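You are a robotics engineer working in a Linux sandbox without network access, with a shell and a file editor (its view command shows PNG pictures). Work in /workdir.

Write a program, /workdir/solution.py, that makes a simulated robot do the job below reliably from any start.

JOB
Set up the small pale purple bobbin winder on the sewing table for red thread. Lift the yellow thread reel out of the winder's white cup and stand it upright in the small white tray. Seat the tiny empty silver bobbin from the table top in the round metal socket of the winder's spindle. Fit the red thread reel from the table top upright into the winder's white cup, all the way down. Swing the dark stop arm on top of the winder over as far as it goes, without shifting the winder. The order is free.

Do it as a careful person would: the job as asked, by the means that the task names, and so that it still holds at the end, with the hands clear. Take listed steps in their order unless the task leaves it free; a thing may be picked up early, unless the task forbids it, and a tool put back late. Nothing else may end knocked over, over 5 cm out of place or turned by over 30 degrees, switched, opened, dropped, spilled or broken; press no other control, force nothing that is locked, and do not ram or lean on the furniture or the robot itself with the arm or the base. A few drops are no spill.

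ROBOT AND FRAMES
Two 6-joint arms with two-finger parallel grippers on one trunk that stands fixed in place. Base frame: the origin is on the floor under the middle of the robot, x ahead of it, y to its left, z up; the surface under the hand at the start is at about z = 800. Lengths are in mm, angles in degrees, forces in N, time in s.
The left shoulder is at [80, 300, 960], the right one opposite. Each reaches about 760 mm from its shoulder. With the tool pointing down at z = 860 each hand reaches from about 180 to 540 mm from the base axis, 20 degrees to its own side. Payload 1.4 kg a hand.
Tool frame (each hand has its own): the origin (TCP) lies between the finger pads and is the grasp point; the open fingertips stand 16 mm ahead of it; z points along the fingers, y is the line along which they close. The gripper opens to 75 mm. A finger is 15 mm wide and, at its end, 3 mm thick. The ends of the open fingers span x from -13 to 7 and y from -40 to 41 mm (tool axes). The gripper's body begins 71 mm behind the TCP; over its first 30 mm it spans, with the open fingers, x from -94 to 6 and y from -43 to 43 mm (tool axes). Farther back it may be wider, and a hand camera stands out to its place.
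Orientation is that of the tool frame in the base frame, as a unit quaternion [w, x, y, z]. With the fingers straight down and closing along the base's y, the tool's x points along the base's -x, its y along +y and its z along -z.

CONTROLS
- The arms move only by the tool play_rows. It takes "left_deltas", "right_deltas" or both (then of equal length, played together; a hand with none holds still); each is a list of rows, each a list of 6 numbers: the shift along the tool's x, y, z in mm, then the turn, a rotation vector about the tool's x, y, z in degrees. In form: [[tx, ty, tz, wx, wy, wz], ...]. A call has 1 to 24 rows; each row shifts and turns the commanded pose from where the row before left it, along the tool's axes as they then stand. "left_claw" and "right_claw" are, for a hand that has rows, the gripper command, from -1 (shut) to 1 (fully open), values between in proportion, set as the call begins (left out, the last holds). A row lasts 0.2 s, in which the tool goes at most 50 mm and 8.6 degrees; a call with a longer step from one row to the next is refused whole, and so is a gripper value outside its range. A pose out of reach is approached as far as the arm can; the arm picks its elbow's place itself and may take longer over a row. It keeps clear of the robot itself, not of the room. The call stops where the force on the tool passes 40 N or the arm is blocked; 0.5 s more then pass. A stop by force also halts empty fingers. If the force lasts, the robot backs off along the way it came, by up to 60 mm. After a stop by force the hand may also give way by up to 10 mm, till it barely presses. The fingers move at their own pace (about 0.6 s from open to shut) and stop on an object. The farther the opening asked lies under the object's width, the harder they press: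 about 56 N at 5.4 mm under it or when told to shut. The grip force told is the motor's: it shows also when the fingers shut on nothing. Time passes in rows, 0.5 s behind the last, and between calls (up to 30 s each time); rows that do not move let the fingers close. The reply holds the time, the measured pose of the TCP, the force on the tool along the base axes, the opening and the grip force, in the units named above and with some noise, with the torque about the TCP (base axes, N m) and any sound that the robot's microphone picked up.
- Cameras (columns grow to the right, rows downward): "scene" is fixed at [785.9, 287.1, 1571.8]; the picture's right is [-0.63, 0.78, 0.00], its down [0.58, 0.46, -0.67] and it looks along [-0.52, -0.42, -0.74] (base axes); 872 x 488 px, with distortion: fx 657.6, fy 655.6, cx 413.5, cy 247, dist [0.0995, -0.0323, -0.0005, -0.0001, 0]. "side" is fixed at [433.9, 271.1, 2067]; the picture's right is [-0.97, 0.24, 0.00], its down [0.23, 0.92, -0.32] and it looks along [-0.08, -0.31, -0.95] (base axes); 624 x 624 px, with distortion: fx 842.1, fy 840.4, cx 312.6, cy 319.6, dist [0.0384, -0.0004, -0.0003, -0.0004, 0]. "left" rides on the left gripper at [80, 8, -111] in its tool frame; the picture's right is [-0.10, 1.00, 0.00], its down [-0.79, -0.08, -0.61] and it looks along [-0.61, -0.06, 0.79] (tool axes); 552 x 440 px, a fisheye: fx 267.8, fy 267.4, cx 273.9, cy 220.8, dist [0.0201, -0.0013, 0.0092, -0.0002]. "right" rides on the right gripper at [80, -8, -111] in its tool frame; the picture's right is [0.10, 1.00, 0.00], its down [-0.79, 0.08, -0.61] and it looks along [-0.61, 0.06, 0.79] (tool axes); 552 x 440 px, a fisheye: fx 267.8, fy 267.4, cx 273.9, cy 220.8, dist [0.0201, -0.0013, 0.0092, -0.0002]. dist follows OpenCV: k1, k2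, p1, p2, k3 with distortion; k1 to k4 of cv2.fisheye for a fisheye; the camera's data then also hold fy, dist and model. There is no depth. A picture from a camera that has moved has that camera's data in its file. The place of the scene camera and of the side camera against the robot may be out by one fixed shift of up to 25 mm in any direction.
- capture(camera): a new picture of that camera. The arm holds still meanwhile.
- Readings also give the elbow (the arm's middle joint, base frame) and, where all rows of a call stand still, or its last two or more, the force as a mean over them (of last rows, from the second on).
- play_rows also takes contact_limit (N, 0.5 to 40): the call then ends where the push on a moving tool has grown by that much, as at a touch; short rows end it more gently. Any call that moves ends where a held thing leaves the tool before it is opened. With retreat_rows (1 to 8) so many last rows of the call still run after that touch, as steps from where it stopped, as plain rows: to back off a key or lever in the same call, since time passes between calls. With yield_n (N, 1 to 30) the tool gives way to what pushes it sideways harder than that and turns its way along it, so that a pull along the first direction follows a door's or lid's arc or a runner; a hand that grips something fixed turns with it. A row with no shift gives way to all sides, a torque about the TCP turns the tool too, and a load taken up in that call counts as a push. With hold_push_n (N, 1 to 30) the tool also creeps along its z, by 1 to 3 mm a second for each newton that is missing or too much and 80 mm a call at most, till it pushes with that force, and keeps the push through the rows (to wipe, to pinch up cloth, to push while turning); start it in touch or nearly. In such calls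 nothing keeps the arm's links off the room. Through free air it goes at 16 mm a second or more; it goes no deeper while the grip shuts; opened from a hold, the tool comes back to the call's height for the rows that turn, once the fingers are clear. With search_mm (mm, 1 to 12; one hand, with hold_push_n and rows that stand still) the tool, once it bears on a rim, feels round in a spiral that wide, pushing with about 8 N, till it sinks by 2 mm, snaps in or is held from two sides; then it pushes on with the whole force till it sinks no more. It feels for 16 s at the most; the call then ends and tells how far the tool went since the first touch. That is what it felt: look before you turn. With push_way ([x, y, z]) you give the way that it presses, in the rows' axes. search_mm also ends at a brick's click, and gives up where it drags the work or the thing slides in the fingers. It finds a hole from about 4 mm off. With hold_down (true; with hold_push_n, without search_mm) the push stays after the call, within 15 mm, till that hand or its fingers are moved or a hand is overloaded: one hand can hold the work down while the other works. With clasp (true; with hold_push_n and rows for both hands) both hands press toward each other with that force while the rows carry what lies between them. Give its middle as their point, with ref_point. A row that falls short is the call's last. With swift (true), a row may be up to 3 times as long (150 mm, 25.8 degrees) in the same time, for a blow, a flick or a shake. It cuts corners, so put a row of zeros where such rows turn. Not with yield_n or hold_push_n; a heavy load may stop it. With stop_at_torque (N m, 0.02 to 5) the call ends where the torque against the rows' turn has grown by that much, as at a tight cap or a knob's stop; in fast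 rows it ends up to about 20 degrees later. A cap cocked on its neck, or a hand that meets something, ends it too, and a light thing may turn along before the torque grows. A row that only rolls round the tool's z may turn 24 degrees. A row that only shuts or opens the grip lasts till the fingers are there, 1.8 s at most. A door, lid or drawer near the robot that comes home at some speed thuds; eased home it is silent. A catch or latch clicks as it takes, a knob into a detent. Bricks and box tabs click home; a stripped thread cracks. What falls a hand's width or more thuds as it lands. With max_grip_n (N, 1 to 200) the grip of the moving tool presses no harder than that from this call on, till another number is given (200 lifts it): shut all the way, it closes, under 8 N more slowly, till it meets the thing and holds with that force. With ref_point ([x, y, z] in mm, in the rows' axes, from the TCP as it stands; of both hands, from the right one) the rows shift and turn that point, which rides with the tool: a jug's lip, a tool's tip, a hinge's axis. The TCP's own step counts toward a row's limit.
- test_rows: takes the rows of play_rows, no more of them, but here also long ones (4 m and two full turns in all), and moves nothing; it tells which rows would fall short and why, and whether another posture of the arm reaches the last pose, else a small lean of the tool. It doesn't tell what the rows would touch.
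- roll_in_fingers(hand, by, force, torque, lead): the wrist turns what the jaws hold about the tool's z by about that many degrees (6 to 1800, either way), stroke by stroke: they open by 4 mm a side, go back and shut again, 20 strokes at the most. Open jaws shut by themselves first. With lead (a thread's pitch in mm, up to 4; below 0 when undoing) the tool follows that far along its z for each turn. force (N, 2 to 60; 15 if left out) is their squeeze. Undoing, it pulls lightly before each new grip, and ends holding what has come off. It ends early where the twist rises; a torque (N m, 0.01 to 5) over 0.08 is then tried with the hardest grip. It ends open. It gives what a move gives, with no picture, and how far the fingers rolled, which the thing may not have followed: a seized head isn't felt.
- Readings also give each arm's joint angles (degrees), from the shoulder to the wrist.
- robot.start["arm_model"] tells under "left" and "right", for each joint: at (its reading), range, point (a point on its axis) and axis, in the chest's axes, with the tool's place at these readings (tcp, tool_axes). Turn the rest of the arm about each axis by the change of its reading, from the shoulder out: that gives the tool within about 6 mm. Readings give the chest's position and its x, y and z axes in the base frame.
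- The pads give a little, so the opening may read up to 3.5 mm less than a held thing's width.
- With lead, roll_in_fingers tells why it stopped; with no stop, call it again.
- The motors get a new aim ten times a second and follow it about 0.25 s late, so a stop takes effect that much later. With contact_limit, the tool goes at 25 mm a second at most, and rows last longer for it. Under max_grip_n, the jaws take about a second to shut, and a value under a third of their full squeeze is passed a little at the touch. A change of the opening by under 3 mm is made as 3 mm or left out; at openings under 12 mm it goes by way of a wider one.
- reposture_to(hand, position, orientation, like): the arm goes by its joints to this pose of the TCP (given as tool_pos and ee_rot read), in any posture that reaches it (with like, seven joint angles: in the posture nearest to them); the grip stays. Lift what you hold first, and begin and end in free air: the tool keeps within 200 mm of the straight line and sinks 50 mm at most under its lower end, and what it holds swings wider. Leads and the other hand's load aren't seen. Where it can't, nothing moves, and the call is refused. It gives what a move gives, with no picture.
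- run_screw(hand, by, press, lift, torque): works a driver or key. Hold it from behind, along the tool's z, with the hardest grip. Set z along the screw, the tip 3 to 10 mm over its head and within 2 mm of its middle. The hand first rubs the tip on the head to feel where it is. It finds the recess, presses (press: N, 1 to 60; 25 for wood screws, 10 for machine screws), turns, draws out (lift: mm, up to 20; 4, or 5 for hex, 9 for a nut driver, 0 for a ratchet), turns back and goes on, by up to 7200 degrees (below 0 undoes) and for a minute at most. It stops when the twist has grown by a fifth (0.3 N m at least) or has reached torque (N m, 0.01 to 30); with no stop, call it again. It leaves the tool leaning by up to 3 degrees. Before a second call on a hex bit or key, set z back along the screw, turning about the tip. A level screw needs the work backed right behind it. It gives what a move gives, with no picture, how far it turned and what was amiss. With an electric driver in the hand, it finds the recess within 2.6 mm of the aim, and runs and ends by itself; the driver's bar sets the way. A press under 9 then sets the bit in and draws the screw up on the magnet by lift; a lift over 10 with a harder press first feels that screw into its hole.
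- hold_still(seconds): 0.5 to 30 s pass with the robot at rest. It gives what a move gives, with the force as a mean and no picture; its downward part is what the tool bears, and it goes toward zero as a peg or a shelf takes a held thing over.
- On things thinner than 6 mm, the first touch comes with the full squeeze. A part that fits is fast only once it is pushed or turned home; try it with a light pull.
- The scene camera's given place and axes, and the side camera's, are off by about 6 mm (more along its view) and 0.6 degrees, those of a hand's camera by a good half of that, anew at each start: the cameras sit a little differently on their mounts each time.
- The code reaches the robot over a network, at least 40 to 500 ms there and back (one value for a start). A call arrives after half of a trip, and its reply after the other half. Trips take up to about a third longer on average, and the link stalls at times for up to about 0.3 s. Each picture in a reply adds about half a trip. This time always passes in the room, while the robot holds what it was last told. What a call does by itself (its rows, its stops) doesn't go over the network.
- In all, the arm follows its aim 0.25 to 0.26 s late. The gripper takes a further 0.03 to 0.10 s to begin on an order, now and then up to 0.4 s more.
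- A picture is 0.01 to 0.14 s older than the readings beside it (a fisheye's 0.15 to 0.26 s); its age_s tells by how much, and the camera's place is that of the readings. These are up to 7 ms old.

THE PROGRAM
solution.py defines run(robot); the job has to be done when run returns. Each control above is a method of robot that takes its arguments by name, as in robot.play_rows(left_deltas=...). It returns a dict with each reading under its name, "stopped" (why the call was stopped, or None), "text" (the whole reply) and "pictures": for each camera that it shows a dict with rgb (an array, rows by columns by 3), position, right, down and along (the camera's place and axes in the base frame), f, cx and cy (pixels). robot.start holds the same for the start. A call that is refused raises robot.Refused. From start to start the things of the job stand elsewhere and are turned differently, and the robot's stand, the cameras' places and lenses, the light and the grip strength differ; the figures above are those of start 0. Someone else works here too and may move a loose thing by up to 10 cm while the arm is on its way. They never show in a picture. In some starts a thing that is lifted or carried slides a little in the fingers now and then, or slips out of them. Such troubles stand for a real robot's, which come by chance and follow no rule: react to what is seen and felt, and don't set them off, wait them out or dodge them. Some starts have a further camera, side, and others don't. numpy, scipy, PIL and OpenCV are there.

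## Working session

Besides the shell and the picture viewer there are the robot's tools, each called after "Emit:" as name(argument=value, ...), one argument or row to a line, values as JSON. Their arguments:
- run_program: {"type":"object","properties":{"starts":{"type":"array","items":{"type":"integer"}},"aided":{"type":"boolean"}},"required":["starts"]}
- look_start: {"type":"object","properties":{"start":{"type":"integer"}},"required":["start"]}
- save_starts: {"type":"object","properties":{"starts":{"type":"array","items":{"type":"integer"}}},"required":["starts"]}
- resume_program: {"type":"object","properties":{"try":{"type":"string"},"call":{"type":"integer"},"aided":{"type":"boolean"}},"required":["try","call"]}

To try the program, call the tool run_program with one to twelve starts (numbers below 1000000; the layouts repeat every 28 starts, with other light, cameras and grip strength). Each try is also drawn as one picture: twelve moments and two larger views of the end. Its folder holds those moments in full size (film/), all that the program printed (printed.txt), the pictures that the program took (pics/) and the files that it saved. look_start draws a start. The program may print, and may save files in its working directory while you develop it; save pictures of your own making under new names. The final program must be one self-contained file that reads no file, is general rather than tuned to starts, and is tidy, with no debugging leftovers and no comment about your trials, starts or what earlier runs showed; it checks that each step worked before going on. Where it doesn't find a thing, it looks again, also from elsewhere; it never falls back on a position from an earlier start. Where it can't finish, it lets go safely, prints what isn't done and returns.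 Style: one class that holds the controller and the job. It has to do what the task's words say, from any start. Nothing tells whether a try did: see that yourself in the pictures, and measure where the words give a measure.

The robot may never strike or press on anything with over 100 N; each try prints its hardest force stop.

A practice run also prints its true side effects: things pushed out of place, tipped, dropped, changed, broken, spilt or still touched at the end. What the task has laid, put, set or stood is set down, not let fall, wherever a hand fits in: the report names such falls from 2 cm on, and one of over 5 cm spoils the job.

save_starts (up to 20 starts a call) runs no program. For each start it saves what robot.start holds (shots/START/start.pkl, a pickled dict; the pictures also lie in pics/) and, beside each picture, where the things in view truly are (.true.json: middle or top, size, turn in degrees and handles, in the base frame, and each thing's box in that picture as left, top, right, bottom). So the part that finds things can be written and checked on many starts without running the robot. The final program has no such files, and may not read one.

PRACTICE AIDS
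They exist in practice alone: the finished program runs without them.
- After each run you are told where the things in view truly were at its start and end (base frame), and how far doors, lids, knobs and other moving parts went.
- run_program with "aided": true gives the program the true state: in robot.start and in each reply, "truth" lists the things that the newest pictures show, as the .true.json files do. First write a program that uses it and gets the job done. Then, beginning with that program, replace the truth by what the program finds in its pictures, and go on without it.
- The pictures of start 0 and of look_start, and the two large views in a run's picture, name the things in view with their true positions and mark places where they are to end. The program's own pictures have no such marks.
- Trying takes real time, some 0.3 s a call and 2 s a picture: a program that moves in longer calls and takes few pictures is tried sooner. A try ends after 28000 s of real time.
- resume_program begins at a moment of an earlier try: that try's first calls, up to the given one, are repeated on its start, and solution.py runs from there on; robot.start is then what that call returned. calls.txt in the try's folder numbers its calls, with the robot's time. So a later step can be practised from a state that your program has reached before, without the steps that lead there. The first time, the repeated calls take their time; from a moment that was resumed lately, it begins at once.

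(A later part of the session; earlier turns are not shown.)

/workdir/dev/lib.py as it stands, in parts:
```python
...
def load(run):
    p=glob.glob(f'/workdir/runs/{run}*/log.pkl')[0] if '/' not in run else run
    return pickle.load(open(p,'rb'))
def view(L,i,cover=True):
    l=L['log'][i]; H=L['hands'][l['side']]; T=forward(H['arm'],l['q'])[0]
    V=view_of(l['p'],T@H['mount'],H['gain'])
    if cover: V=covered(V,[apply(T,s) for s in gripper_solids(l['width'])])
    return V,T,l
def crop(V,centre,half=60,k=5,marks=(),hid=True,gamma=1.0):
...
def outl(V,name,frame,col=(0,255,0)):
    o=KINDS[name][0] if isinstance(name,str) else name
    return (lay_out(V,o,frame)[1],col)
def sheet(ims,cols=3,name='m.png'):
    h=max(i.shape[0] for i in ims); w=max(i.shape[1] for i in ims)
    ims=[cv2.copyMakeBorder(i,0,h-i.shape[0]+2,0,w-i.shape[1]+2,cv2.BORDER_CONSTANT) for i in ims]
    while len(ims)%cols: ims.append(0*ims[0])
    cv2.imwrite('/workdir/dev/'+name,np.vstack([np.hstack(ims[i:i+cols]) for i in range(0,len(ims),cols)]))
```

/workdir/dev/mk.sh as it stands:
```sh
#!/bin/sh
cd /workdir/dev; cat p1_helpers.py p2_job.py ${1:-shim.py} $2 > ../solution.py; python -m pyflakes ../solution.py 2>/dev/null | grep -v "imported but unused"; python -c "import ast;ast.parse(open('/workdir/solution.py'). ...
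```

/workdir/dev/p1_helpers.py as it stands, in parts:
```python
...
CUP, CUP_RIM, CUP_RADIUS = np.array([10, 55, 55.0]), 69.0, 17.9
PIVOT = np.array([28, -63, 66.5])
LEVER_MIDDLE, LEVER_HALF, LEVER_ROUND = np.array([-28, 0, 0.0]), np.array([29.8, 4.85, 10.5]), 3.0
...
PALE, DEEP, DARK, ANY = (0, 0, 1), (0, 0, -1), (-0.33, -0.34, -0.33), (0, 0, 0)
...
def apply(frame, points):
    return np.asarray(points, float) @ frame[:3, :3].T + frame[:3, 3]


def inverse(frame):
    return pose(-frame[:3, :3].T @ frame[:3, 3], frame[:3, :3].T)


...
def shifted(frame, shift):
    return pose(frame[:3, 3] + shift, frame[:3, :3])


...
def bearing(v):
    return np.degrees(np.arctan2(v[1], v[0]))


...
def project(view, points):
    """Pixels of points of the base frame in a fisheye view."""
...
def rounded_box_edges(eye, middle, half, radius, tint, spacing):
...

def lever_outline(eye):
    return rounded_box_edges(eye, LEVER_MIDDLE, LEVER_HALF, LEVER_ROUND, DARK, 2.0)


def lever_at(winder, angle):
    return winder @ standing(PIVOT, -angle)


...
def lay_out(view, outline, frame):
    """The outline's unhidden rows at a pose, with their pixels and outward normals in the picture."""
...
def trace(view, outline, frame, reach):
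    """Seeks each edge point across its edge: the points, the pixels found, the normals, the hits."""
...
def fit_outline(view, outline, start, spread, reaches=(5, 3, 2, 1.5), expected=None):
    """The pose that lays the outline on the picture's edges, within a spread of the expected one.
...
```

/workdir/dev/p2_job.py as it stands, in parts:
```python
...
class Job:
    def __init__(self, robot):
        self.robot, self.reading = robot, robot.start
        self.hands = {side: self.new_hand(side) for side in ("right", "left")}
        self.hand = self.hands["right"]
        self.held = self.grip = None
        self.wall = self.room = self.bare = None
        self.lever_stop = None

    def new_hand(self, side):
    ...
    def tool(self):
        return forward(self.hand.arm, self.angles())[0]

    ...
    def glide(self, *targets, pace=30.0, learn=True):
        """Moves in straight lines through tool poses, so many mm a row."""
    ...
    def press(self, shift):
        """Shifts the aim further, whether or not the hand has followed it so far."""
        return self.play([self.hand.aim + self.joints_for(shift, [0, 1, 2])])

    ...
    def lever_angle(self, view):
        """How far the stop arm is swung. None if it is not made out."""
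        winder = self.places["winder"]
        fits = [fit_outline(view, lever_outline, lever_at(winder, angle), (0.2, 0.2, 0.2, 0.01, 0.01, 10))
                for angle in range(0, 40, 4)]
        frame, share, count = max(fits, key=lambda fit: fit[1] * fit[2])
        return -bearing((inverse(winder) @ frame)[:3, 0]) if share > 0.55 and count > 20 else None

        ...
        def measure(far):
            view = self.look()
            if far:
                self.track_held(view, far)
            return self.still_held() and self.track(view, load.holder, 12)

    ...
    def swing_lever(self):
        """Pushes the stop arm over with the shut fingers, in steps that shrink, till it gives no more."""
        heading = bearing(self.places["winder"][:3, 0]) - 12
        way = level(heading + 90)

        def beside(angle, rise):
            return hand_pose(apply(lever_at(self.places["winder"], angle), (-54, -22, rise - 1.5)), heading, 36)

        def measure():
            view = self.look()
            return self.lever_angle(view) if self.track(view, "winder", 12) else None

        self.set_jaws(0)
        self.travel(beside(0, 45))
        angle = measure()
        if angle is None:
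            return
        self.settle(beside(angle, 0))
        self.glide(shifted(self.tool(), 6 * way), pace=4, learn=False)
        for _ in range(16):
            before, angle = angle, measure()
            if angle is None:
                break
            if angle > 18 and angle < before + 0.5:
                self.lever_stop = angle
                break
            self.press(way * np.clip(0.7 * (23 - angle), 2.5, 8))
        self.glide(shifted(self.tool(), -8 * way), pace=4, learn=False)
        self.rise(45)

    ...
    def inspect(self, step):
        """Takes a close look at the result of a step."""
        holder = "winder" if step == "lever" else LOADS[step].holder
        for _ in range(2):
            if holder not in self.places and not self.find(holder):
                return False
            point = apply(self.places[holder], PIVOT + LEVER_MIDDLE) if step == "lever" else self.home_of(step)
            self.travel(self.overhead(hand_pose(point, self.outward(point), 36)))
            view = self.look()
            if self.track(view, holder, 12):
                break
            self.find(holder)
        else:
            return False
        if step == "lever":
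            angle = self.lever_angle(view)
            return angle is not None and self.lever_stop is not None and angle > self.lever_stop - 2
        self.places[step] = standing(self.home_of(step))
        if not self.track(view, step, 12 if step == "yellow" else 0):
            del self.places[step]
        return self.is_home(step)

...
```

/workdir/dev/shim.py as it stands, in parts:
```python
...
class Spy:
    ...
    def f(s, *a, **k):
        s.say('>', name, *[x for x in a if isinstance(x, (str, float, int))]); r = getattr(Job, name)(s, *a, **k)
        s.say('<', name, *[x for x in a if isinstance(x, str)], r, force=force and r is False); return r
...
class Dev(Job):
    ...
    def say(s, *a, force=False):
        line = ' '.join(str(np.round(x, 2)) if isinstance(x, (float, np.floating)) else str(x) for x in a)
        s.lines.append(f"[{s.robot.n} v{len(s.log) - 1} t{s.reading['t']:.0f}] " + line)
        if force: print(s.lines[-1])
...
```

Emit:
run_program(
  starts=[0],
  aided=true,
)

```text
start 0: the program ran to its end; ended at 356 s after 288 calls; force stops 0; side effects: none; picture: runs/013_start0/film.png
truly, at the start (base frame, mm): thread reel middle [590.0, -35.0, 883.0], turned 90.0 degrees; bobbin tray top [420.0, -110.0, 803.0], turned 90.0 degrees; empty bobbin middle [409.0, 121.0, 806.0], turned 16.0 degrees; winder spindle top [590.0, -110.0, 858.0], turned -90.0 degrees; thread reel middle [495.0, -304.0, 828.0], turned -20.0 degrees; winder reel cup top [590.0, -35.0, 855.0], turned -90.0 degrees; bobbin winder stop arm middle [580.0, -153.0, 867.0], turned to 0.0 degrees (shut 0.0, open 25.0); sewing machine power switch middle [535.0, 190.0, 832.0], turned to -0.0 degrees (shut 0.0, open 24.0); wound bobbin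 middle [575.0, 350.0, 866.0], turned 90.0 degrees; bobbin winder power switch middle [520.0, -145.0, 829.0], turned to -0.0 degrees (shut 0.0, open 24.0); bobbin tray middle [420.0, -110.0, 807.0], turned 90.0 degrees; sewing machine stitch dial middle [590.0, 210.0, 940.0], turned to -60.0 degrees (shut -60.0, open 60.0); sewing machine middle [642.0, 378.0, 953.0], turned -90.0 degrees; sewing machine speed dial middle [590.0, 205.0, 1040.0], turned to -60.0 degrees (shut -60.0, open 60.0); bobbin winder spindle middle [590.0, -110.0, 858.0], turned to -0.0 degrees (shut 0.0, open 360.0); bobbin winder middle [580.0, -90.0, 834.0], turned -90.0 degrees
truly, at the end (base frame, mm): thread reel middle [423.0, -108.0, 832.0], turned 92.0 degrees; bobbin tray top [420.0, -110.0, 803.0], turned 90.0 degrees; empty bobbin middle [591.0, -110.0, 864.0], turned -14.0 degrees; winder spindle top [590.0, -110.0, 858.0], turned -92.0 degrees; thread reel middle [588.0, -36.0, 883.0], turned 9.0 degrees; winder reel cup top [590.0, -35.0, 855.0], turned -90.0 degrees; bobbin winder stop arm middle [581.0, -146.0, 867.0], turned to 15.1 degrees (shut 0.0, open 25.0); sewing machine power switch middle [535.0, 190.0, 832.0], turned to -0.0 degrees (shut 0.0, open 24.0); wound bobbin middle [575.0, 350.0, 866.0], turned 90.0 degrees; sewing machine stitch dial middle [590.0, 210.0, 940.0], turned to -60.0 degrees (shut -60.0, open 60.0); sewing machine middle [642.0, 378.0, 953.0], turned -90.0 degrees; bobbin tray middle [420.0, -110.0, 807.0], turned 90.0 degrees; sewing machine speed dial middle [590.0, 205.0, 1040.0], turned to -60.0 degrees (shut -60.0, open 60.0); bobbin winder power switch middle [520.0, -145.0, 829.0], turned to -0.0 degrees (shut 0.0, open 24.0); sewing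 machine start key middle [598.0, 480.0, 975.0], slid to -0.0 (shut 0.0, open 3.0); sewing machine needle bar middle [638.0, 480.0, 917.0], slid to -0.0 (shut 0.0, open 18.0)
truly, parts that move: bobbin winder stop arm turns from 0 (shut) to 25 (open) degrees: 0 at the start, 0 to 15.1 on the way, 15.1 at the end; sewing machine power switch turns from 0 (shut) to 24 (open) degrees: -0 at the start, -0 to -0 on the way, -0 at the end; bobbin winder power switch turns from 0 (shut) to 24 (open) degrees: -0 at the start, -0 to -0 on the way, -0 at the end; sewing machine stitch dial turns from -60 (shut) to 60 (open) degrees: -60 at the start, -60 to -60 on the way, -60 at the end; sewing machine speed dial turns from -60 (shut) to 60 (open) degrees: -60 at the start, -60 to -60 on the way, -60 at the end; bobbin winder spindle turns from 0 (shut) to 360 (open) degrees: -0 at the start, -2 to -0 on the way, -2 at the end; sewing machine start key slides from 0 (shut) to 3 (open) mm: -0 at the start, -0 to -0 on the way, -0 at the end; sewing machine needle bar slides from 0 (shut) to 18 (open) mm: -0 at the start, -0 to -0 on the way, -0 at the end
[134 v35 t157] < inspect lever False
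[153 v40 t180] < inspect lever False
[166 v43 t198] < inspect lever False
[191 v50 t230] < inspect lever False
[204 v53 t248] < inspect lever False
[220 v57 t268] < inspect lever False
[245 v64 t299] < inspect lever False
[261 v68 t319] < inspect lever False
[278 v72 t340] < inspect lever False
Not done: the stop arm is not swung over
```

```bash
cd /workdir/dev; grep -v -E '^\S+ \S+ \S+ (spot|>)' ../runs/013_start0/say.txt | head -95 | cut -c1-150
```

```text
[17 v5 t22] cal True [ 0.  -0.2  0.4 -1.1  1.  -4.9] -446.0
[17 v5 t22] plan bobbin right [38.  49.4 19. ]
[21 v6 t30] track bobbin True [414.5 120.  802.2] [-4.3  1.5  2.1] (0.8, 49) 
[24 v7 t33] track bobbin True [415.3 121.2 801.8] [ 0.5  0.8 -0. ] (0.93, 62) 
[28 v8 t37] track bobbin True [415.8 121.1 801.9] [ 1.   0.6 -0.2] (0.91, 61) 
[30 v9 t38] track bobbin True [415.9 121.2 801.8] [ 0.9  0.7 -0.3] (0.88, 59) 
[34 v10 t42] held bobbin w 18.4 [-0.2  0.8 -0.2] (0.8, 37) tip [ 0.3 -0.   6.7]
[34 v10 t42] < pick bobbin True
[37 v11 t48] held bobbin w 18.4 [0.1 0.1 0.1] (0.85, 39) tip [ 0.2 -0.   6.6]
[37 v11 t48] track winder True [587.5 -94.6 802. ] [0.5 0.9 2. ] (0.89, 177) me [ 0.5  0.2 30.1] true [ 1.  1. 29.] tilt 8
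[40 v12 t51] track winder True [587.1 -94.5 801.7] [-0.4  0.1 -0.3] (0.86, 170) me [-0.5 -0.3 11.4] true [ 0.  0. 10.] tilt 8
[43 v13 t53] track winder True [586.9 -93.8 800.9] [-0.2  0.7 -0.8] (0.89, 165) me [-0.8 -0.5  1.3] true [0. 0. 0.] tilt 9
[46 v13 t58] < release None
[46 v13 t58] < put bobbin True
[49 v14 t60] track winder True [587.3 -93.3 801.7] [0.4 0.5 0.8] (0.86, 153) 
[49 v14 t60] track bobbin True [ 596.  -114.3  860.9] [-1.  -0.5  1.2] (0.92, 33) 
[49 v14 t60] < inspect bobbin True
[49 v14 t60] plan yellow right [38.  25.8 26.9]
[53 v15 t65] track yellow True [595.7 -39.  856.8] [-2.3  1.5  1.6] (1.0, 46) 
[58 v16 t71] track yellow True [594.5 -38.8 857. ] [-1.5 -0.   0.6] (0.71, 34) 
[61 v17 t73] track yellow True [594.2 -39.2 856.9] [-1.3 -0.5  0.4] (0.67, 32) 
[65 v18 t77] held yellow w 25.6 [ 0.9  1.4 -1.5] (0.76, 38) tip [-1.7 -0.  28.8]
[65 v18 t77] < pick yellow True
[68 v19 t82] held yellow w 25.6 [ 0.4 -0.2 -0.3] (0.6, 30) tip [-2. -0. 29.]
[68 v19 t82] track tray True [ 428.9 -110.7  798. ] [ 2.1  3.2 -0.8] (1.0, 54) me [-0.9 -0.6 30.5]
[71 v20 t84] track tray True [ 429.  -111.   798.2] [ 0.1 -0.3  0.2] (0.93, 50) me [1.2 0.6 7.9]
[74 v21 t87] track tray True [ 429.2 -111.   798.2] [ 0.3 -0.  -0.1] (0.96, 51) me [-0.2 -0.1  2.7]
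[77 v21 t92] < release None
[77 v21 t92] < put yellow True
[80 v22 t94] track tray True [ 428.8 -112.3  798.1] [-0.5 -1.3 -0.1] (0.85, 46) 
[80 v22 t94] track yellow True [ 430.1 -111.5  803.8] [1.3 0.9 1.7] (0.81, 60) 
[80 v22 t94] < inspect yellow True
[80 v22 t94] plan red right [38.  -1.2 25.9]
[85 v23 t102] track red True [ 502.7 -311.1  798.7] [ 3.2 -2.1 -1.2] (0.81, 60) 
[91 v24 t108] track red True [ 502.2 -311.2  799.8] [-0.2 -0.1  0.8] (0.84, 62) 
[93 v25 t109] track red True [ 502.2 -311.2  799.7] [ 0.5  0.  -0.2] (0.81, 60) 
[97 v26 t114] held red w 25.3 [ 0.6  0.2 -0.5] (0.73, 36) tip [-1.2 -0.1 29.2]
[97 v26 t114] < pick red True
[100 v27 t119] held red w 25.3 [-0.2  0.4 -0.5] (0.65, 32) tip [-0.7 -0.1 28.7]
[100 v27 t119] track winder True [585.9 -92.9 801.9] [-1.4  0.4  0.2] (0.82, 89) me [ 4.  -0.6 48.2] true [ 3.  0. 49.] tilt 0
[103 v28 t122] track winder True [585.7 -92.5 801.6] [-0.2  0.4 -0.3] (0.87, 112) me [ 1.6 -0.4 18.9] true [ 2.  0. 19.] tilt 1
[106 v29 t124] track winder True [585.8 -92.9 801.3] [ 0.2 -0.4 -0.3] (0.87, 122) me [-1.5 -1.6  0.5] true [ 0. -1.  0.] tilt 3
[109 v29 t129] < release None
[109 v29 t129] < put red True
[112 v30 t131] track winder True [585.7 -92.6 802.4] [-0.1  0.3  1.1] (0.8, 99) 
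[112 v30 t131] track red True [593.5 -39.8 856.8] [-2.6 -1.8 -0.9] (0.83, 40) 
[112 v30 t131] < inspect red True
[116 v31 t137] track winder True [589.1 -97.8 800.8] [ 3.3 -5.2 -1.6] (0.83, 179) 
[116 v31 t137] lever 0.2 [-29.4 -77.9 110.8] [1.4, 0.9, 0.9] {'now': 0.0}
[123 v32 t145] track winder True [587.7 -94.9 801.1] [-1.4  2.9  0.3] (0.83, 172) 
[123 v32 t145] lever 0.11 [-25.  -81.6  62.9] [-5.2, -2.0, -0.6] {'now': 0.0}
[126 v33 t147] track winder True [587.4 -95.  801.1] [-0.2 -0.1  0.1] (0.85, 175) 
[126 v33 t147] lever -0.01 [-24.3 -74.5  62. ] [-4.8, -1.7, -0.1] {'now': 0.0}
[129 v34 t150] track winder True [587.4 -95.  801.4] [ 0.  -0.   0.3] (0.85, 179) 
[129 v34 t150] lever None [-21.3 -65.8  63.2] [-3.3, -1.3, 0.0] {'now': 8.6}
[131 v34 t154] < swing_lever None
[134 v35 t157] track winder True [587.9 -95.6 801.2] [ 0.5 -0.6 -0.2] (0.86, 181) 
[134 v35 t157] lever 9.18 [ -0.5 -61.7 135.8] [-2.1, -0.4, -0.8] {'now': 8.9}
[134 v35 t157] < inspect lever False
[138 v36 t163] track winder True [588.2 -96.1 800.7] [ 0.3 -0.5 -0.5] (0.84, 182) 
[138 v36 t163] lever 9.27 [-24.5 -85.9 110.5] [1.0, 0.0, 2.2] {'now': 8.9}
[142 v37 t168] track winder True [587.5 -95.2 801.3] [-0.7  0.9  0.6] (0.85, 177) 
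[142 v37 t168] lever 9.29 [-28.4 -71.   65.8] [-4.4, -2.6, -0.8] {'now': 8.9}
[145 v38 t170] track winder True [587.4 -95.1 801.5] [-0.1  0.1  0.3] (0.84, 178) 
[145 v38 t170] lever 9.06 [-26.5 -63.8  65.2] [-3.6, -2.4, -0.5] {'now': 8.9}
[148 v39 t172] track winder True [587.3 -94.9 801.3] [-0.1  0.2 -0.2] (0.85, 178) 
[148 v39 t172] lever None [-26.2 -57.7  65.1] [-4.0, -3.0, -0.7] {'now': 14.7}
[150 v39 t176] < swing_lever None
[153 v40 t180] track winder True [587.9 -96.  800.8] [ 0.6 -1.1 -0.5] (0.86, 181) 
[153 v40 t180] lever 15.54 [ -0.3 -61.6 137.4] [-5.5, -1.5, -2.6] {'now': 15.1}
[153 v40 t180] < inspect lever False
[157 v41 t185] track winder True [588.3 -95.5 800.7] [ 0.4  0.5 -0. ] (0.85, 184) 
[157 v41 t185] lever 15.32 [-25.  -85.7 110.8] [0.3, -0.1, 1.4] {'now': 15.1}
[161 v42 t190] track winder True [587.5 -95.1 801.6] [-0.8  0.4  0.9] (0.82, 174) 
[161 v42 t190] lever None [-27.9 -63.5  62.2] [-4.9, -2.9, -1.2] {'now': 15.1}
[163 v42 t195] < swing_lever None
[166 v43 t198] track winder True [588.4 -96.1 801.1] [ 0.9 -1.  -0.5] (0.85, 180) 
[166 v43 t198] lever 15.66 [ -1.4 -60.6 135.6] [-0.1, 0.0, 0.2] {'now': 15.1}
[166 v43 t198] < inspect lever False
[169 v44 t201] track winder True [586.8 -93.8 800.9] [-1.6  2.3 -0.2] (0.87, 148) 
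[169 v44 t201] track bobbin True [ 595.7 -114.7  860. ] [-0.9 -0.5  1.3] (0.92, 33) 
[169 v44 t201] < inspect bobbin True
[172 v45 t205] track tray True [ 428.9 -111.9  797.5] [ 0.1  0.4 -0.6] (0.85, 46) 
[172 v45 t205] track yellow True [ 430.  -111.1  803.4] [1.1 0.9 1.9] (0.73, 54) 
[172 v45 t205] < inspect yellow True
[175 v46 t209] track winder True [586.3 -94.9 801.4] [-0.5 -1.1  0.6] (0.82, 89) 
[175 v46 t209] track red True [595.2 -42.  855.6] [-2.  -1.6 -1.2] (0.85, 41) 
[175 v46 t209] < inspect red True
[179 v47 t215] track winder True [589.2 -97.7 801. ] [ 2.9 -2.8 -0.4] (0.85, 183) 
[179 v47 t215] lever 15.42 [-29.8 -82.7 107.6] [1.2, 0.2, 1.2] {'now': 15.1}
[183 v48 t220] track winder True [587.2 -95.3 801.2] [-2.   2.4  0.2] (0.84, 176) 
[183 v48 t220] lever 15.16 [-27.9 -67.3  62.8] [-5.0, -2.2, -1.1] {'now': 15.1}
[186 v49 t222] track winder True [587.5 -95.3 801.6] [0.3 0.  0.4] (0.86, 182) 
[186 v49 t222] lever None [-27.8 -63.5  62.9] [-4.8, -2.0, -0.1] {'now': 15.1}
[188 v49 t226] < swing_lever None
```

View /workdir/dev/m.png

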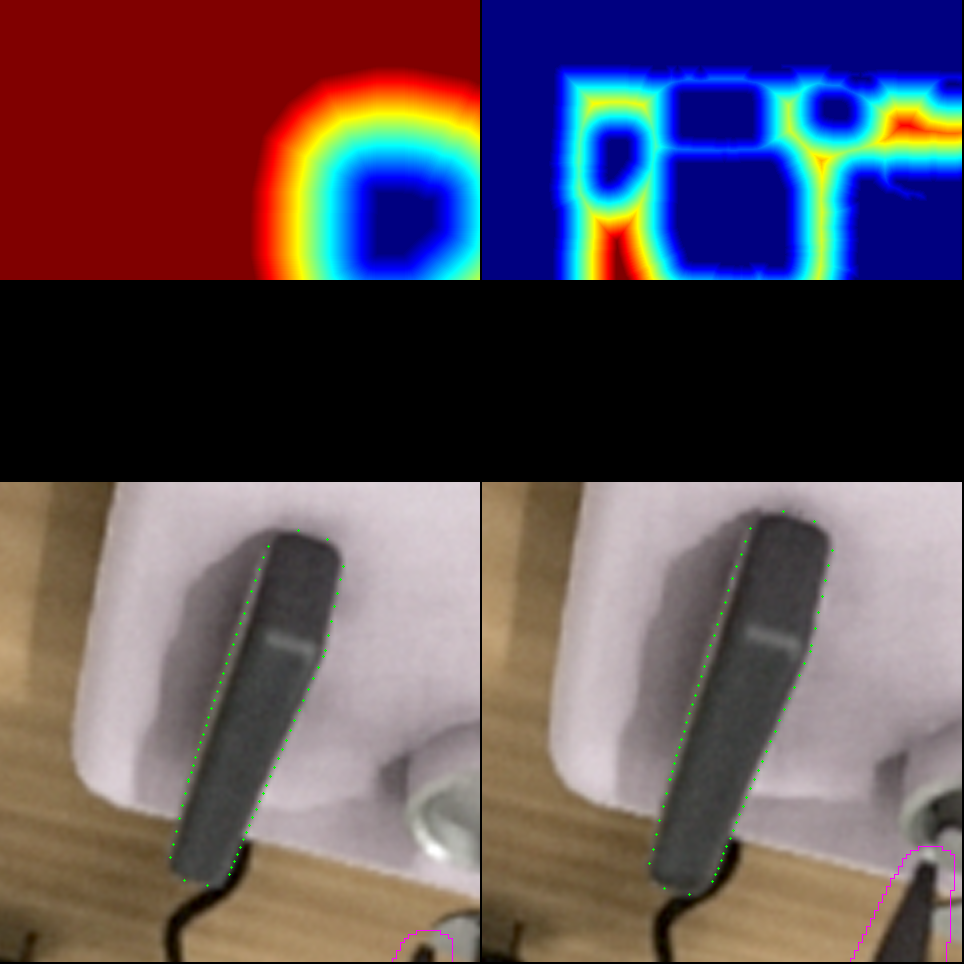

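```bash
cd /workdir/dev; cat > u9.py <<'EOF'
exec(open('lib.py').read())
L=load('013'); D=[]
for i in (12,13,14,29,30,31,32,33,34,35,36,37,38,39,40,41,42,49):
    V,T,l=view(L,i); W=L['log'][i+1]['places']['winder']; a=[t['now'] for t in l['truth'] if 'stop arm' in t['name']][0]
    D.append((V,W,a,i))
x=np.array([-57.8,1.8,-4.85,4.85,-7.5,10.5,3.0])
def mk(x):
    lo,hi=x[0:6:2],x[1:6:2]; return lambda eye: rounded_box_edges(eye,(lo+hi)/2,(hi-lo)/2,x[6],DARK,2.0)
for it in range(6):
    obs=[]
    for V,W,a,i in D:
        F=lever_at(W,a); rows=mk(x)(apply(inverse(F),V['eye'][:3,3])); r,px,nm=lay_out(V,mk(x),F); p,found,nm,hit=trace(V,mk(x),F,3 if it<3 else 1.5)
        obs.append((V,F,r[hit],found[hit],nm[hit]))
    def res(y):
        out=[]
        for V,F,r,found,nm in obs:
            lo,hi=x[0:6:2]+x[6],x[1:6:2]-x[6]; core=r[:,:3]-x[6]*r[:,6:9]; t=(core-lo)/(hi-lo)
            lo2,hi2=y[0:6:2]+y[6],y[1:6:2]-y[6]; P=lo2+t*(hi2-lo2)+y[6]*r[:,6:9]
            out.append(((project(V,apply(F,P))-found)*nm).sum(1))
        return np.concatenate(out+[(y-x)*.3])
    s=least_squares(res,x,loss='cauchy',f_scale=.3); x=s.x; print(x,np.median(abs(s.fun)))
sheet([crop(V,apply(lever_at(W,a),LEVER_MIDDLE),50,4,[outl(V,mk(x),lever_at(W,a))],gamma=.6) for V,W,a,i in D if i in (12,33,34,39,40,42)],3)
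EOF
python u9.py
```

```text
[-57.65   2.14  -4.68   4.79  -9.7   10.17   2.37] 0.34717228554297697
[-57.73   2.08  -4.64   4.78  -9.97  10.27   2.47] 0.36324525245286476
[-57.79   2.15  -4.64   4.79 -10.03  10.33   2.57] 0.3678768351811891
[-57.85   2.21  -4.66   4.8  -10.08  10.4    2.69] 0.303864777849865
[-57.9    2.29  -4.67   4.81 -10.13  10.46   2.79] 0.29786573212629064
[-57.92   2.32  -4.68   4.81 -10.16  10.49   2.84] 0.2963106709752367
```

View /workdir/dev/m.png

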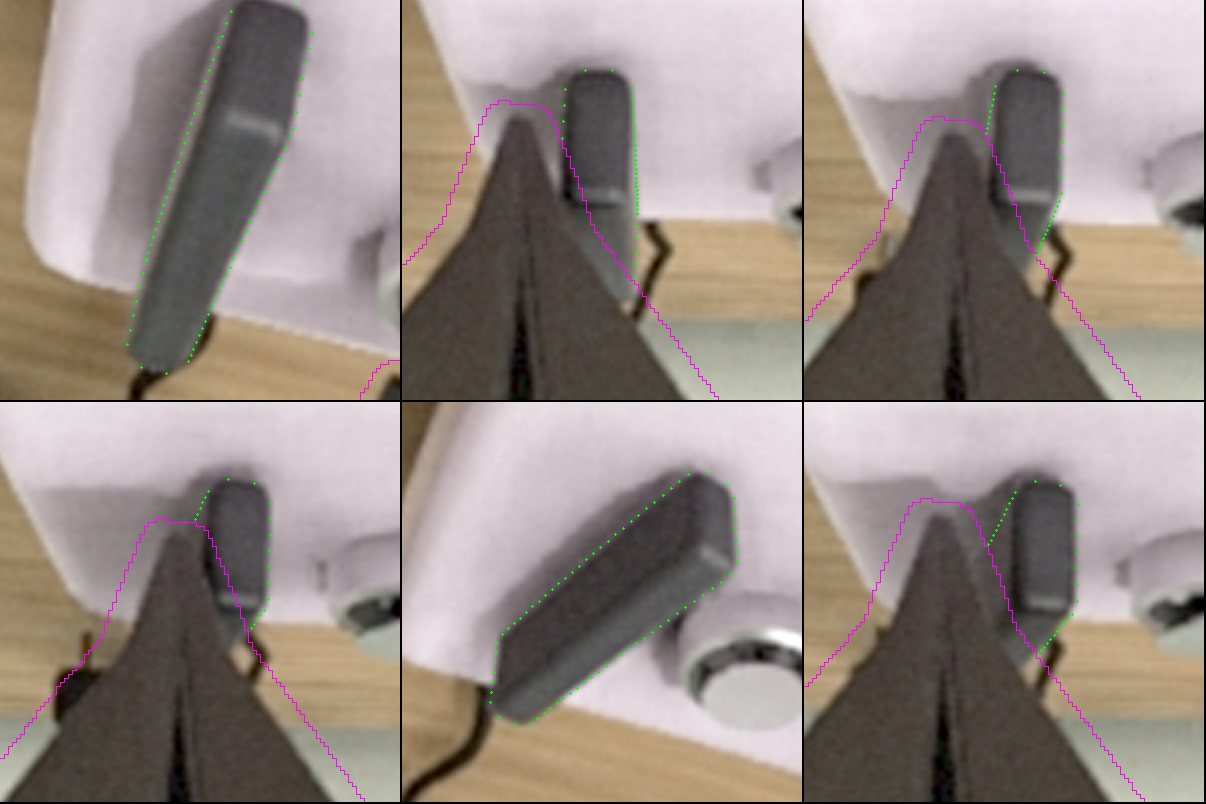

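```bash
cd /workdir/dev; python - <<'EOF'
s=open('p1_helpers.py').read()
s=s.replace('''def lever_outline(eye):
    return rounded_box_edges(eye, LEVER_MIDDLE, LEVER_HALF, LEVER_ROUND, DARK, 2.0)
''','''def lever_outline(eye):
    """The stop arm's ends and its side toward the socket, which the pushing fingers leave in sight."""
    rows = rounded_box_edges(eye, LEVER_MIDDLE, LEVER_HALF, LEVER_ROUND, DARK, 1.2)
    return rows[rows[:, 7] > -0.5]
''')
open('p1_helpers.py','w').write(s)
s=open('p2_job.py').read()
s=s.replace("if share > 0.55 and count > 20 else None","if share > 0.55 and count > 10 else None")
open('p2_job.py','w').write(s)
EOF
cat > u10.py <<'EOF'
exec(open('lib.py').read())
L=load('013')
for i in (2,4,11,12,13,14,29,30,31,32,33,34,35,36,37,38,39,40,41,42,49):
    V,T,l=view(L,i); W=L['log'][max(i+1,6)]['places']['winder']; a=[t['now'] for t in l['truth'] if 'stop arm' in t['name']][0]
    fits=[fit_outline(V, lever_outline, lever_at(W, angle), (0.2, 0.2, 0.2, 0.01, 0.01, 10)) for angle in range(0, 40, 4)]
    r=sorted({(round(f[1]*f[2]),round(-bearing((inverse(W)@f[0])[:3,0]),1).item(),round(float(f[1]),2),f[2]) for f in fits},reverse=True)
    print(i,a,r[0],[x for x in r if abs(x[1]-r[0][1])>1][:1])
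EOF
python u10.py; ./mk.sh
```

```text
2 0.0 (62, -0.4, 1.0, 62) [(4, 24.7, 0.26, 16)]
4 0.0 (47, 1.0, 0.87, 54) [(39, 6.6, 0.79, 49)]
11 0.0 (49, -0.0, 0.89, 55) [(2, 24.8, 0.18, 11)]
12 0.0 (36, -0.2, 0.76, 47) [(3, 40.3, 0.23, 14)]
13 0.0 (45, -0.1, 0.85, 53) [(6, 3.6, 0.31, 19)]
14 0.0 (56, -0.1, 0.95, 59) [(2, 37.4, 0.16, 10)]
29 0.0 (52, -0.8, 0.92, 57) [(17, 3.3, 0.52, 32)]
30 0.0 (51, -0.2, 0.98, 52) [(26, 5.0, 0.69, 38)]
31 0.0 (37, 0.2, 0.77, 48) [(10, -5.5, 0.4, 25)]
32 0.0 (12, 6.3, 0.44, 27) [(10, -0.1, 0.41, 25)]
33 0.0 (50, -0.0, 0.93, 54) [(3, 30.8, 0.23, 12)]
34 8.6 (21, 8.7, 0.76, 28) [(9, -0.9, 0.43, 21)]
35 8.9 (62, 9.1, 1.0, 62) [(12, 0.4, 0.44, 27)]
36 8.9 (33, 9.1, 0.73, 45) [(8, 1.1, 0.35, 22)]
37 8.9 (34, 9.3, 0.81, 42) [(15, 1.2, 0.51, 29)]
38 8.9 (21, 9.1, 0.77, 27) [(10, -0.3, 0.53, 19)]
39 14.7 (18, 14.7, 0.88, 21) [(5, 7.0, 0.7, 7)]
40 15.1 (44, 15.5, 0.84, 52) [(8, 6.8, 0.35, 22)]
41 15.1 (31, 15.1, 0.71, 44) [(19, 7.1, 0.55, 34)]
42 15.1 (19, 15.0, 0.76, 25) [(11, 7.8, 0.65, 17)]
49 15.1 (22, 15.0, 0.82, 27) [(11, 8.0, 0.63, 17)]
```

```bash
cd /workdir/dev; python - <<'EOF'
s=open('p1_helpers.py').read()
s=s.replace("PIVOT = np.array([28, -63, 66.5])","PIVOT, LEVER_TRAVEL = np.array([28, -63, 66.5]), 25.0")
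open('p1_helpers.py','w').write(s)
s=open('p2_job.py').read()
a=s.index("        for _ in range(16):\n            before"); b=s.index("        self.glide(shifted(self.tool(), -8 * way)")
s=s[:a]+'''        aimed = self.tool()[:3, 3] @ way
        for _ in range(16):
            seen = measure()
            at_stop = seen is not None and LEVER_TRAVEL - 3 < seen < angle + 0.5
            if at_stop or aimed - self.tool()[:3, 3] @ way > 8:
                break
            angle, step = (angle, 2.5) if seen is None else (seen, np.clip(0.7 * (LEVER_TRAVEL - 2 - seen), 2.5, 8))
            aimed += step
            self.press(way * step)
'''+s[b:]
s=s.replace("            return angle is not None and self.lever_stop is not None and angle > self.lever_stop - 2","            return angle is not None and angle > LEVER_TRAVEL - 1.2")
s=s.replace("        self.lever_stop = None\n","")
open('p2_job.py','w').write(s)
EOF
./mk.sh
cat > sm.sh <<'EOF'
#!/bin/sh
# short view of a say.txt
grep -v -E '^\S+ \S+ \S+ (spot|>)' /workdir/runs/$1*/say.txt | grep -E "${2:-.}" | sed -E 's/ +/ /g; s/\[ /[/g' | cut -c1-140
EOF
chmod +x sm.sh
```

```text
(no output)
```

Emit:
run_program(
  starts=[0,1,5],
  aided=true,
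)

```text
start 0: the program ran to its end; ended at 199 s after 177 calls; force stops 0; side effects: none; picture: runs/014_start0/film.png
truly, at the start (base frame, mm): thread reel middle [590.0, -35.0, 883.0], turned 90.0 degrees; bobbin tray top [420.0, -110.0, 803.0], turned 90.0 degrees; empty bobbin middle [409.0, 121.0, 806.0], turned 16.0 degrees; winder spindle top [590.0, -110.0, 858.0], turned -90.0 degrees; thread reel middle [495.0, -304.0, 828.0], turned -20.0 degrees; winder reel cup top [590.0, -35.0, 855.0], turned -90.0 degrees; bobbin winder stop arm middle [580.0, -153.0, 867.0], turned to 0.0 degrees (shut 0.0, open 25.0); sewing machine power switch middle [535.0, 190.0, 832.0], turned to -0.0 degrees (shut 0.0, open 24.0); wound bobbin middle [575.0, 350.0, 866.0], turned 90.0 degrees; bobbin winder power switch middle [520.0, -145.0, 829.0], turned to -0.0 degrees (shut 0.0, open 24.0); bobbin tray middle [420.0, -110.0, 807.0], turned 90.0 degrees; sewing machine stitch dial middle [590.0, 210.0, 940.0], turned to -60.0 degrees (shut -60.0, open 60.0); sewing machine middle [642.0, 378.0, 953.0], turned -90.0 degrees; sewing machine speed dial middle [590.0, 205.0, 1040.0], turned to -60.0 degrees (shut -60.0, open 60.0); bobbin winder spindle middle [590.0, -110.0, 858.0], turned to -0.0 degrees (shut 0.0, open 360.0); bobbin winder middle [580.0, -90.0, 834.0], turned -90.0 degrees
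truly, at the end (base frame, mm): thread reel middle [426.0, -104.0, 832.0], turned 92.0 degrees; bobbin tray top [421.0, -109.0, 803.0], turned 90.0 degrees; empty bobbin middle [590.0, -110.0, 864.0], turned -16.0 degrees; winder spindle top [590.0, -110.0, 858.0], turned -98.0 degrees; thread reel middle [588.0, -35.0, 883.0], turned 8.0 degrees; winder reel cup top [590.0, -35.0, 855.0], turned -90.0 degrees; bobbin winder stop arm middle [583.0, -141.0, 867.0], turned to 25.0 degrees (shut 0.0, open 25.0); sewing machine power switch middle [535.0, 190.0, 832.0], turned to -0.0 degrees (shut 0.0, open 24.0); wound bobbin middle [575.0, 350.0, 866.0], turned 90.0 degrees; sewing machine stitch dial middle [590.0, 210.0, 940.0], turned to -60.0 degrees (shut -60.0, open 60.0); sewing machine middle [642.0, 378.0, 953.0], turned -90.0 degrees; bobbin tray middle [421.0, -109.0, 807.0], turned 90.0 degrees; bobbin winder power switch middle [520.0, -145.0, 829.0], turned to -0.0 degrees (shut 0.0, open 24.0); sewing machine speed dial middle [590.0, 205.0, 1040.0], turned to -60.0 degrees (shut -60.0, open 60.0); sewing machine start key middle [598.0, 480.0, 975.0], slid to -0.0 (shut 0.0, open 3.0); sewing machine needle bar middle [638.0, 480.0, 917.0], slid to -0.0 (shut 0.0, open 18.0)
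truly, parts that move: bobbin winder stop arm turns from 0 (shut) to 25 (open) degrees: 0 at the start, 0 to 25 on the way, 25 at the end; sewing machine power switch turns from 0 (shut) to 24 (open) degrees: -0 at the start, -0 to -0 on the way, -0 at the end; bobbin winder power switch turns from 0 (shut) to 24 (open) degrees: -0 at the start, -0 to -0 on the way, -0 at the end; sewing machine stitch dial turns from -60 (shut) to 60 (open) degrees: -60 at the start, -60 to -60 on the way, -60 at the end; sewing machine speed dial turns from -60 (shut) to 60 (open) degrees: -60 at the start, -60 to -60 on the way, -60 at the end; bobbin winder spindle turns from 0 (shut) to 360 (open) degrees: -0 at the start, -8.3 to -0 on the way, -8.3 at the end; sewing machine start key slides from 0 (shut) to 3 (open) mm: -0 at the start, -0 to -0 on the way, -0 at the end; sewing machine needle bar slides from 0 (shut) to 18 (open) mm: -0 at the start, -0 to -0 on the way, -0 at the end

start 1: the program ran to its end; ended at 508 s after 434 calls; force stops 0; side effects: none; picture: runs/014_start1/film.png
truly, at the start (base frame, mm): thread reel middle [590.0, -35.0, 883.0], turned 90.0 degrees; bobbin tray top [420.0, -110.0, 803.0], turned 90.0 degrees; empty bobbin middle [562.0, 32.0, 806.0], turned -93.0 degrees; winder spindle top [590.0, -110.0, 858.0], turned -90.0 degrees; thread reel middle [580.0, -342.0, 828.0], turned 19.0 degrees; winder reel cup top [590.0, -35.0, 855.0], turned -90.0 degrees; bobbin winder stop arm middle [580.0, -153.0, 867.0], turned to 0.0 degrees (shut 0.0, open 25.0); sewing machine power switch middle [535.0, 190.0, 832.0], turned to -0.0 degrees (shut 0.0, open 24.0); wound bobbin middle [575.0, 350.0, 866.0], turned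 90.0 degrees; bobbin winder power switch middle [520.0, -145.0, 829.0], turned to -0.0 degrees (shut 0.0, open 24.0); bobbin tray middle [420.0, -110.0, 807.0], turned 90.0 degrees; sewing machine stitch dial middle [590.0, 210.0, 940.0], turned to -60.0 degrees (shut -60.0, open 60.0); sewing machine middle [642.0, 378.0, 953.0], turned -90.0 degrees; sewing machine speed dial middle [590.0, 205.0, 1040.0], turned to -60.0 degrees (shut -60.0, open 60.0); bobbin winder spindle middle [590.0, -110.0, 858.0], turned to -0.0 degrees (shut 0.0, open 360.0); sewing machine start key middle [598.0, 480.0, 975.0], slid to -0.0 (shut 0.0, open 3.0)
truly, at the end (base frame, mm): thread reel middle [428.0, -104.0, 832.0], turned 91.0 degrees; bobbin tray top [425.0, -107.0, 803.0], turned 90.0 degrees; empty bobbin middle [590.0, -110.0, 864.0], turned -54.0 degrees; winder spindle top [590.0, -110.0, 858.0], turned -69.0 degrees; thread reel middle [589.0, -36.0, 883.0], turned 50.0 degrees; winder reel cup top [590.0, -35.0, 855.0], turned -90.0 degrees; bobbin winder stop arm middle [583.0, -141.0, 867.0], turned to 25.0 degrees (shut 0.0, open 25.0); bobbin winder power switch middle [520.0, -145.0, 829.0], turned to -0.0 degrees (shut 0.0, open 24.0); bobbin tray middle [425.0, -107.0, 807.0], turned 90.0 degrees; wound bobbin middle [575.0, 350.0, 866.0], turned 90.0 degrees; sewing machine power switch middle [535.0, 190.0, 832.0], turned to -0.0 degrees (shut 0.0, open 24.0); sewing machine stitch dial middle [590.0, 210.0, 940.0], turned to -60.0 degrees (shut -60.0, open 60.0); sewing machine speed dial middle [590.0, 205.0, 1040.0], turned to -60.0 degrees (shut -60.0, open 60.0); sewing machine start key middle [598.0, 480.0, 975.0], slid to -0.0 (shut 0.0, open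 3.0); bobbin winder spindle middle [590.0, -110.0, 858.0], turned to 21.0 degrees (shut 0.0, open 360.0); sewing machine middle [642.0, 378.0, 953.0], turned -90.0 degrees
truly, parts that move: bobbin winder stop arm turns from 0 (shut) to 25 (open) degrees: 0 at the start, 0 to 25 on the way, 25 at the end; sewing machine power switch turns from 0 (shut) to 24 (open) degrees: -0 at the start, -0 to -0 on the way, -0 at the end; bobbin winder power switch turns from 0 (shut) to 24 (open) degrees: -0 at the start, -0 to -0 on the way, -0 at the end; sewing machine stitch dial turns from -60 (shut) to 60 (open) degrees: -60 at the start, -60 to -60 on the way, -60 at the end; sewing machine speed dial turns from -60 (shut) to 60 (open) degrees: -60 at the start, -60 to -60 on the way, -60 at the end; bobbin winder spindle turns from 0 (shut) to 360 (open) degrees: -0 at the start, -0 to 24.6 on the way, 21 at the end; sewing machine start key slides from 0 (shut) to 3 (open) mm: -0 at the start, -0 to -0 on the way, -0 at the end; sewing machine needle bar slides from 0 (shut) to 18 (open) mm: -0 at the start, -0 to -0 on the way, -0 at the end
[64 v18 t70] < pick bobbin False
[71 v20 t77] < pick bobbin False
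[213 v62 t235] < find bobbin False
[245 v73 t274] < find bobbin False
[277 v84 t312] < find bobbin False
[318 v98 t364] < find bobbin False
[391 v123 t453] < find bobbin False
[424 v134 t493] < find bobbin False
Not done: the empty bobbin is not seated in the spindle's socket

start 5: the program ran to its end; ended at 232 s after 171 calls; force stops 0; side effects: none; picture: runs/014_start5/film.png
truly, at the start (base frame, mm): thread reel middle [540.0, -35.0, 883.0], turned 90.0 degrees; bobbin tray top [370.0, -110.0, 803.0], turned 90.0 degrees; empty bobbin middle [440.0, -57.0, 806.0], turned -75.0 degrees; winder spindle top [540.0, -110.0, 858.0], turned -90.0 degrees; thread reel middle [392.0, -244.0, 828.0], turned -64.0 degrees; winder reel cup top [540.0, -35.0, 855.0], turned -90.0 degrees; bobbin winder stop arm middle [530.0, -153.0, 867.0], turned to 0.0 degrees (shut 0.0, open 25.0); wound bobbin middle [525.0, 350.0, 866.0], turned 90.0 degrees; sewing machine power switch middle [485.0, 190.0, 832.0], turned to -0.0 degrees (shut 0.0, open 24.0); sewing machine stitch dial middle [540.0, 210.0, 940.0], turned to -60.0 degrees (shut -60.0, open 60.0); bobbin winder power switch middle [470.0, -145.0, 829.0], turned to -0.0 degrees (shut 0.0, open 24.0); bobbin tray middle [370.0, -110.0, 807.0], turned 90.0 degrees; sewing machine middle [592.0, 378.0, 953.0], turned -90.0 degrees; sewing machine speed dial middle [540.0, 205.0, 1040.0], turned to -60.0 degrees (shut -60.0, open 60.0); bobbin winder spindle middle [540.0, -110.0, 858.0], turned to -0.0 degrees (shut 0.0, open 360.0); sewing machine start key middle [548.0, 480.0, 975.0], slid to -0.0 (shut 0.0, open 3.0)
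truly, at the end (base frame, mm): thread reel middle [375.0, -107.0, 832.0], turned 93.0 degrees; bobbin tray top [370.0, -110.0, 803.0], turned 90.0 degrees; empty bobbin middle [541.0, -110.0, 864.0], turned -87.0 degrees; winder spindle top [540.0, -110.0, 858.0], turned -85.0 degrees; thread reel middle [539.0, -35.0, 883.0], turned -45.0 degrees; winder reel cup top [540.0, -35.0, 855.0], turned -90.0 degrees; bobbin winder stop arm middle [533.0, -141.0, 867.0], turned to 25.0 degrees (shut 0.0, open 25.0); wound bobbin middle [525.0, 350.0, 866.0], turned 90.0 degrees; sewing machine power switch middle [485.0, 190.0, 832.0], turned to -0.0 degrees (shut 0.0, open 24.0); sewing machine stitch dial middle [540.0, 210.0, 940.0], turned to -60.0 degrees (shut -60.0, open 60.0); sewing machine middle [592.0, 378.0, 953.0], turned -90.0 degrees; sewing machine speed dial middle [540.0, 205.0, 1040.0], turned to -60.0 degrees (shut -60.0, open 60.0); bobbin winder power switch middle [470.0, -145.0, 829.0], turned to -0.0 degrees (shut 0.0, open 24.0); sewing machine start key middle [548.0, 480.0, 975.0], slid to -0.0 (shut 0.0, open 3.0); bobbin tray middle [370.0, -110.0, 807.0], turned 90.0 degrees; sewing machine needle bar middle [588.0, 480.0, 917.0], slid to -0.0 (shut 0.0, open 18.0)
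truly, parts that move: bobbin winder stop arm turns from 0 (shut) to 25 (open) degrees: 0 at the start, 0 to 25 on the way, 25 at the end; sewing machine power switch turns from 0 (shut) to 24 (open) degrees: -0 at the start, -0 to -0 on the way, -0 at the end; sewing machine stitch dial turns from -60 (shut) to 60 (open) degrees: -60 at the start, -60 to -60 on the way, -60 at the end; bobbin winder power switch turns from 0 (shut) to 24 (open) degrees: -0 at the start, -0 to -0 on the way, -0 at the end; sewing machine speed dial turns from -60 (shut) to 60 (open) degrees: -60 at the start, -60 to -60 on the way, -60 at the end; bobbin winder spindle turns from 0 (shut) to 360 (open) degrees: -0 at the start, -0 to 5.2 on the way, 4.6 at the end; sewing machine start key slides from 0 (shut) to 3 (open) mm: -0 at the start, -0 to -0 on the way, -0 at the end; sewing machine needle bar slides from 0 (shut) to 18 (open) mm: -0 at the start, -0 to -0 on the way, -0 at the end
```

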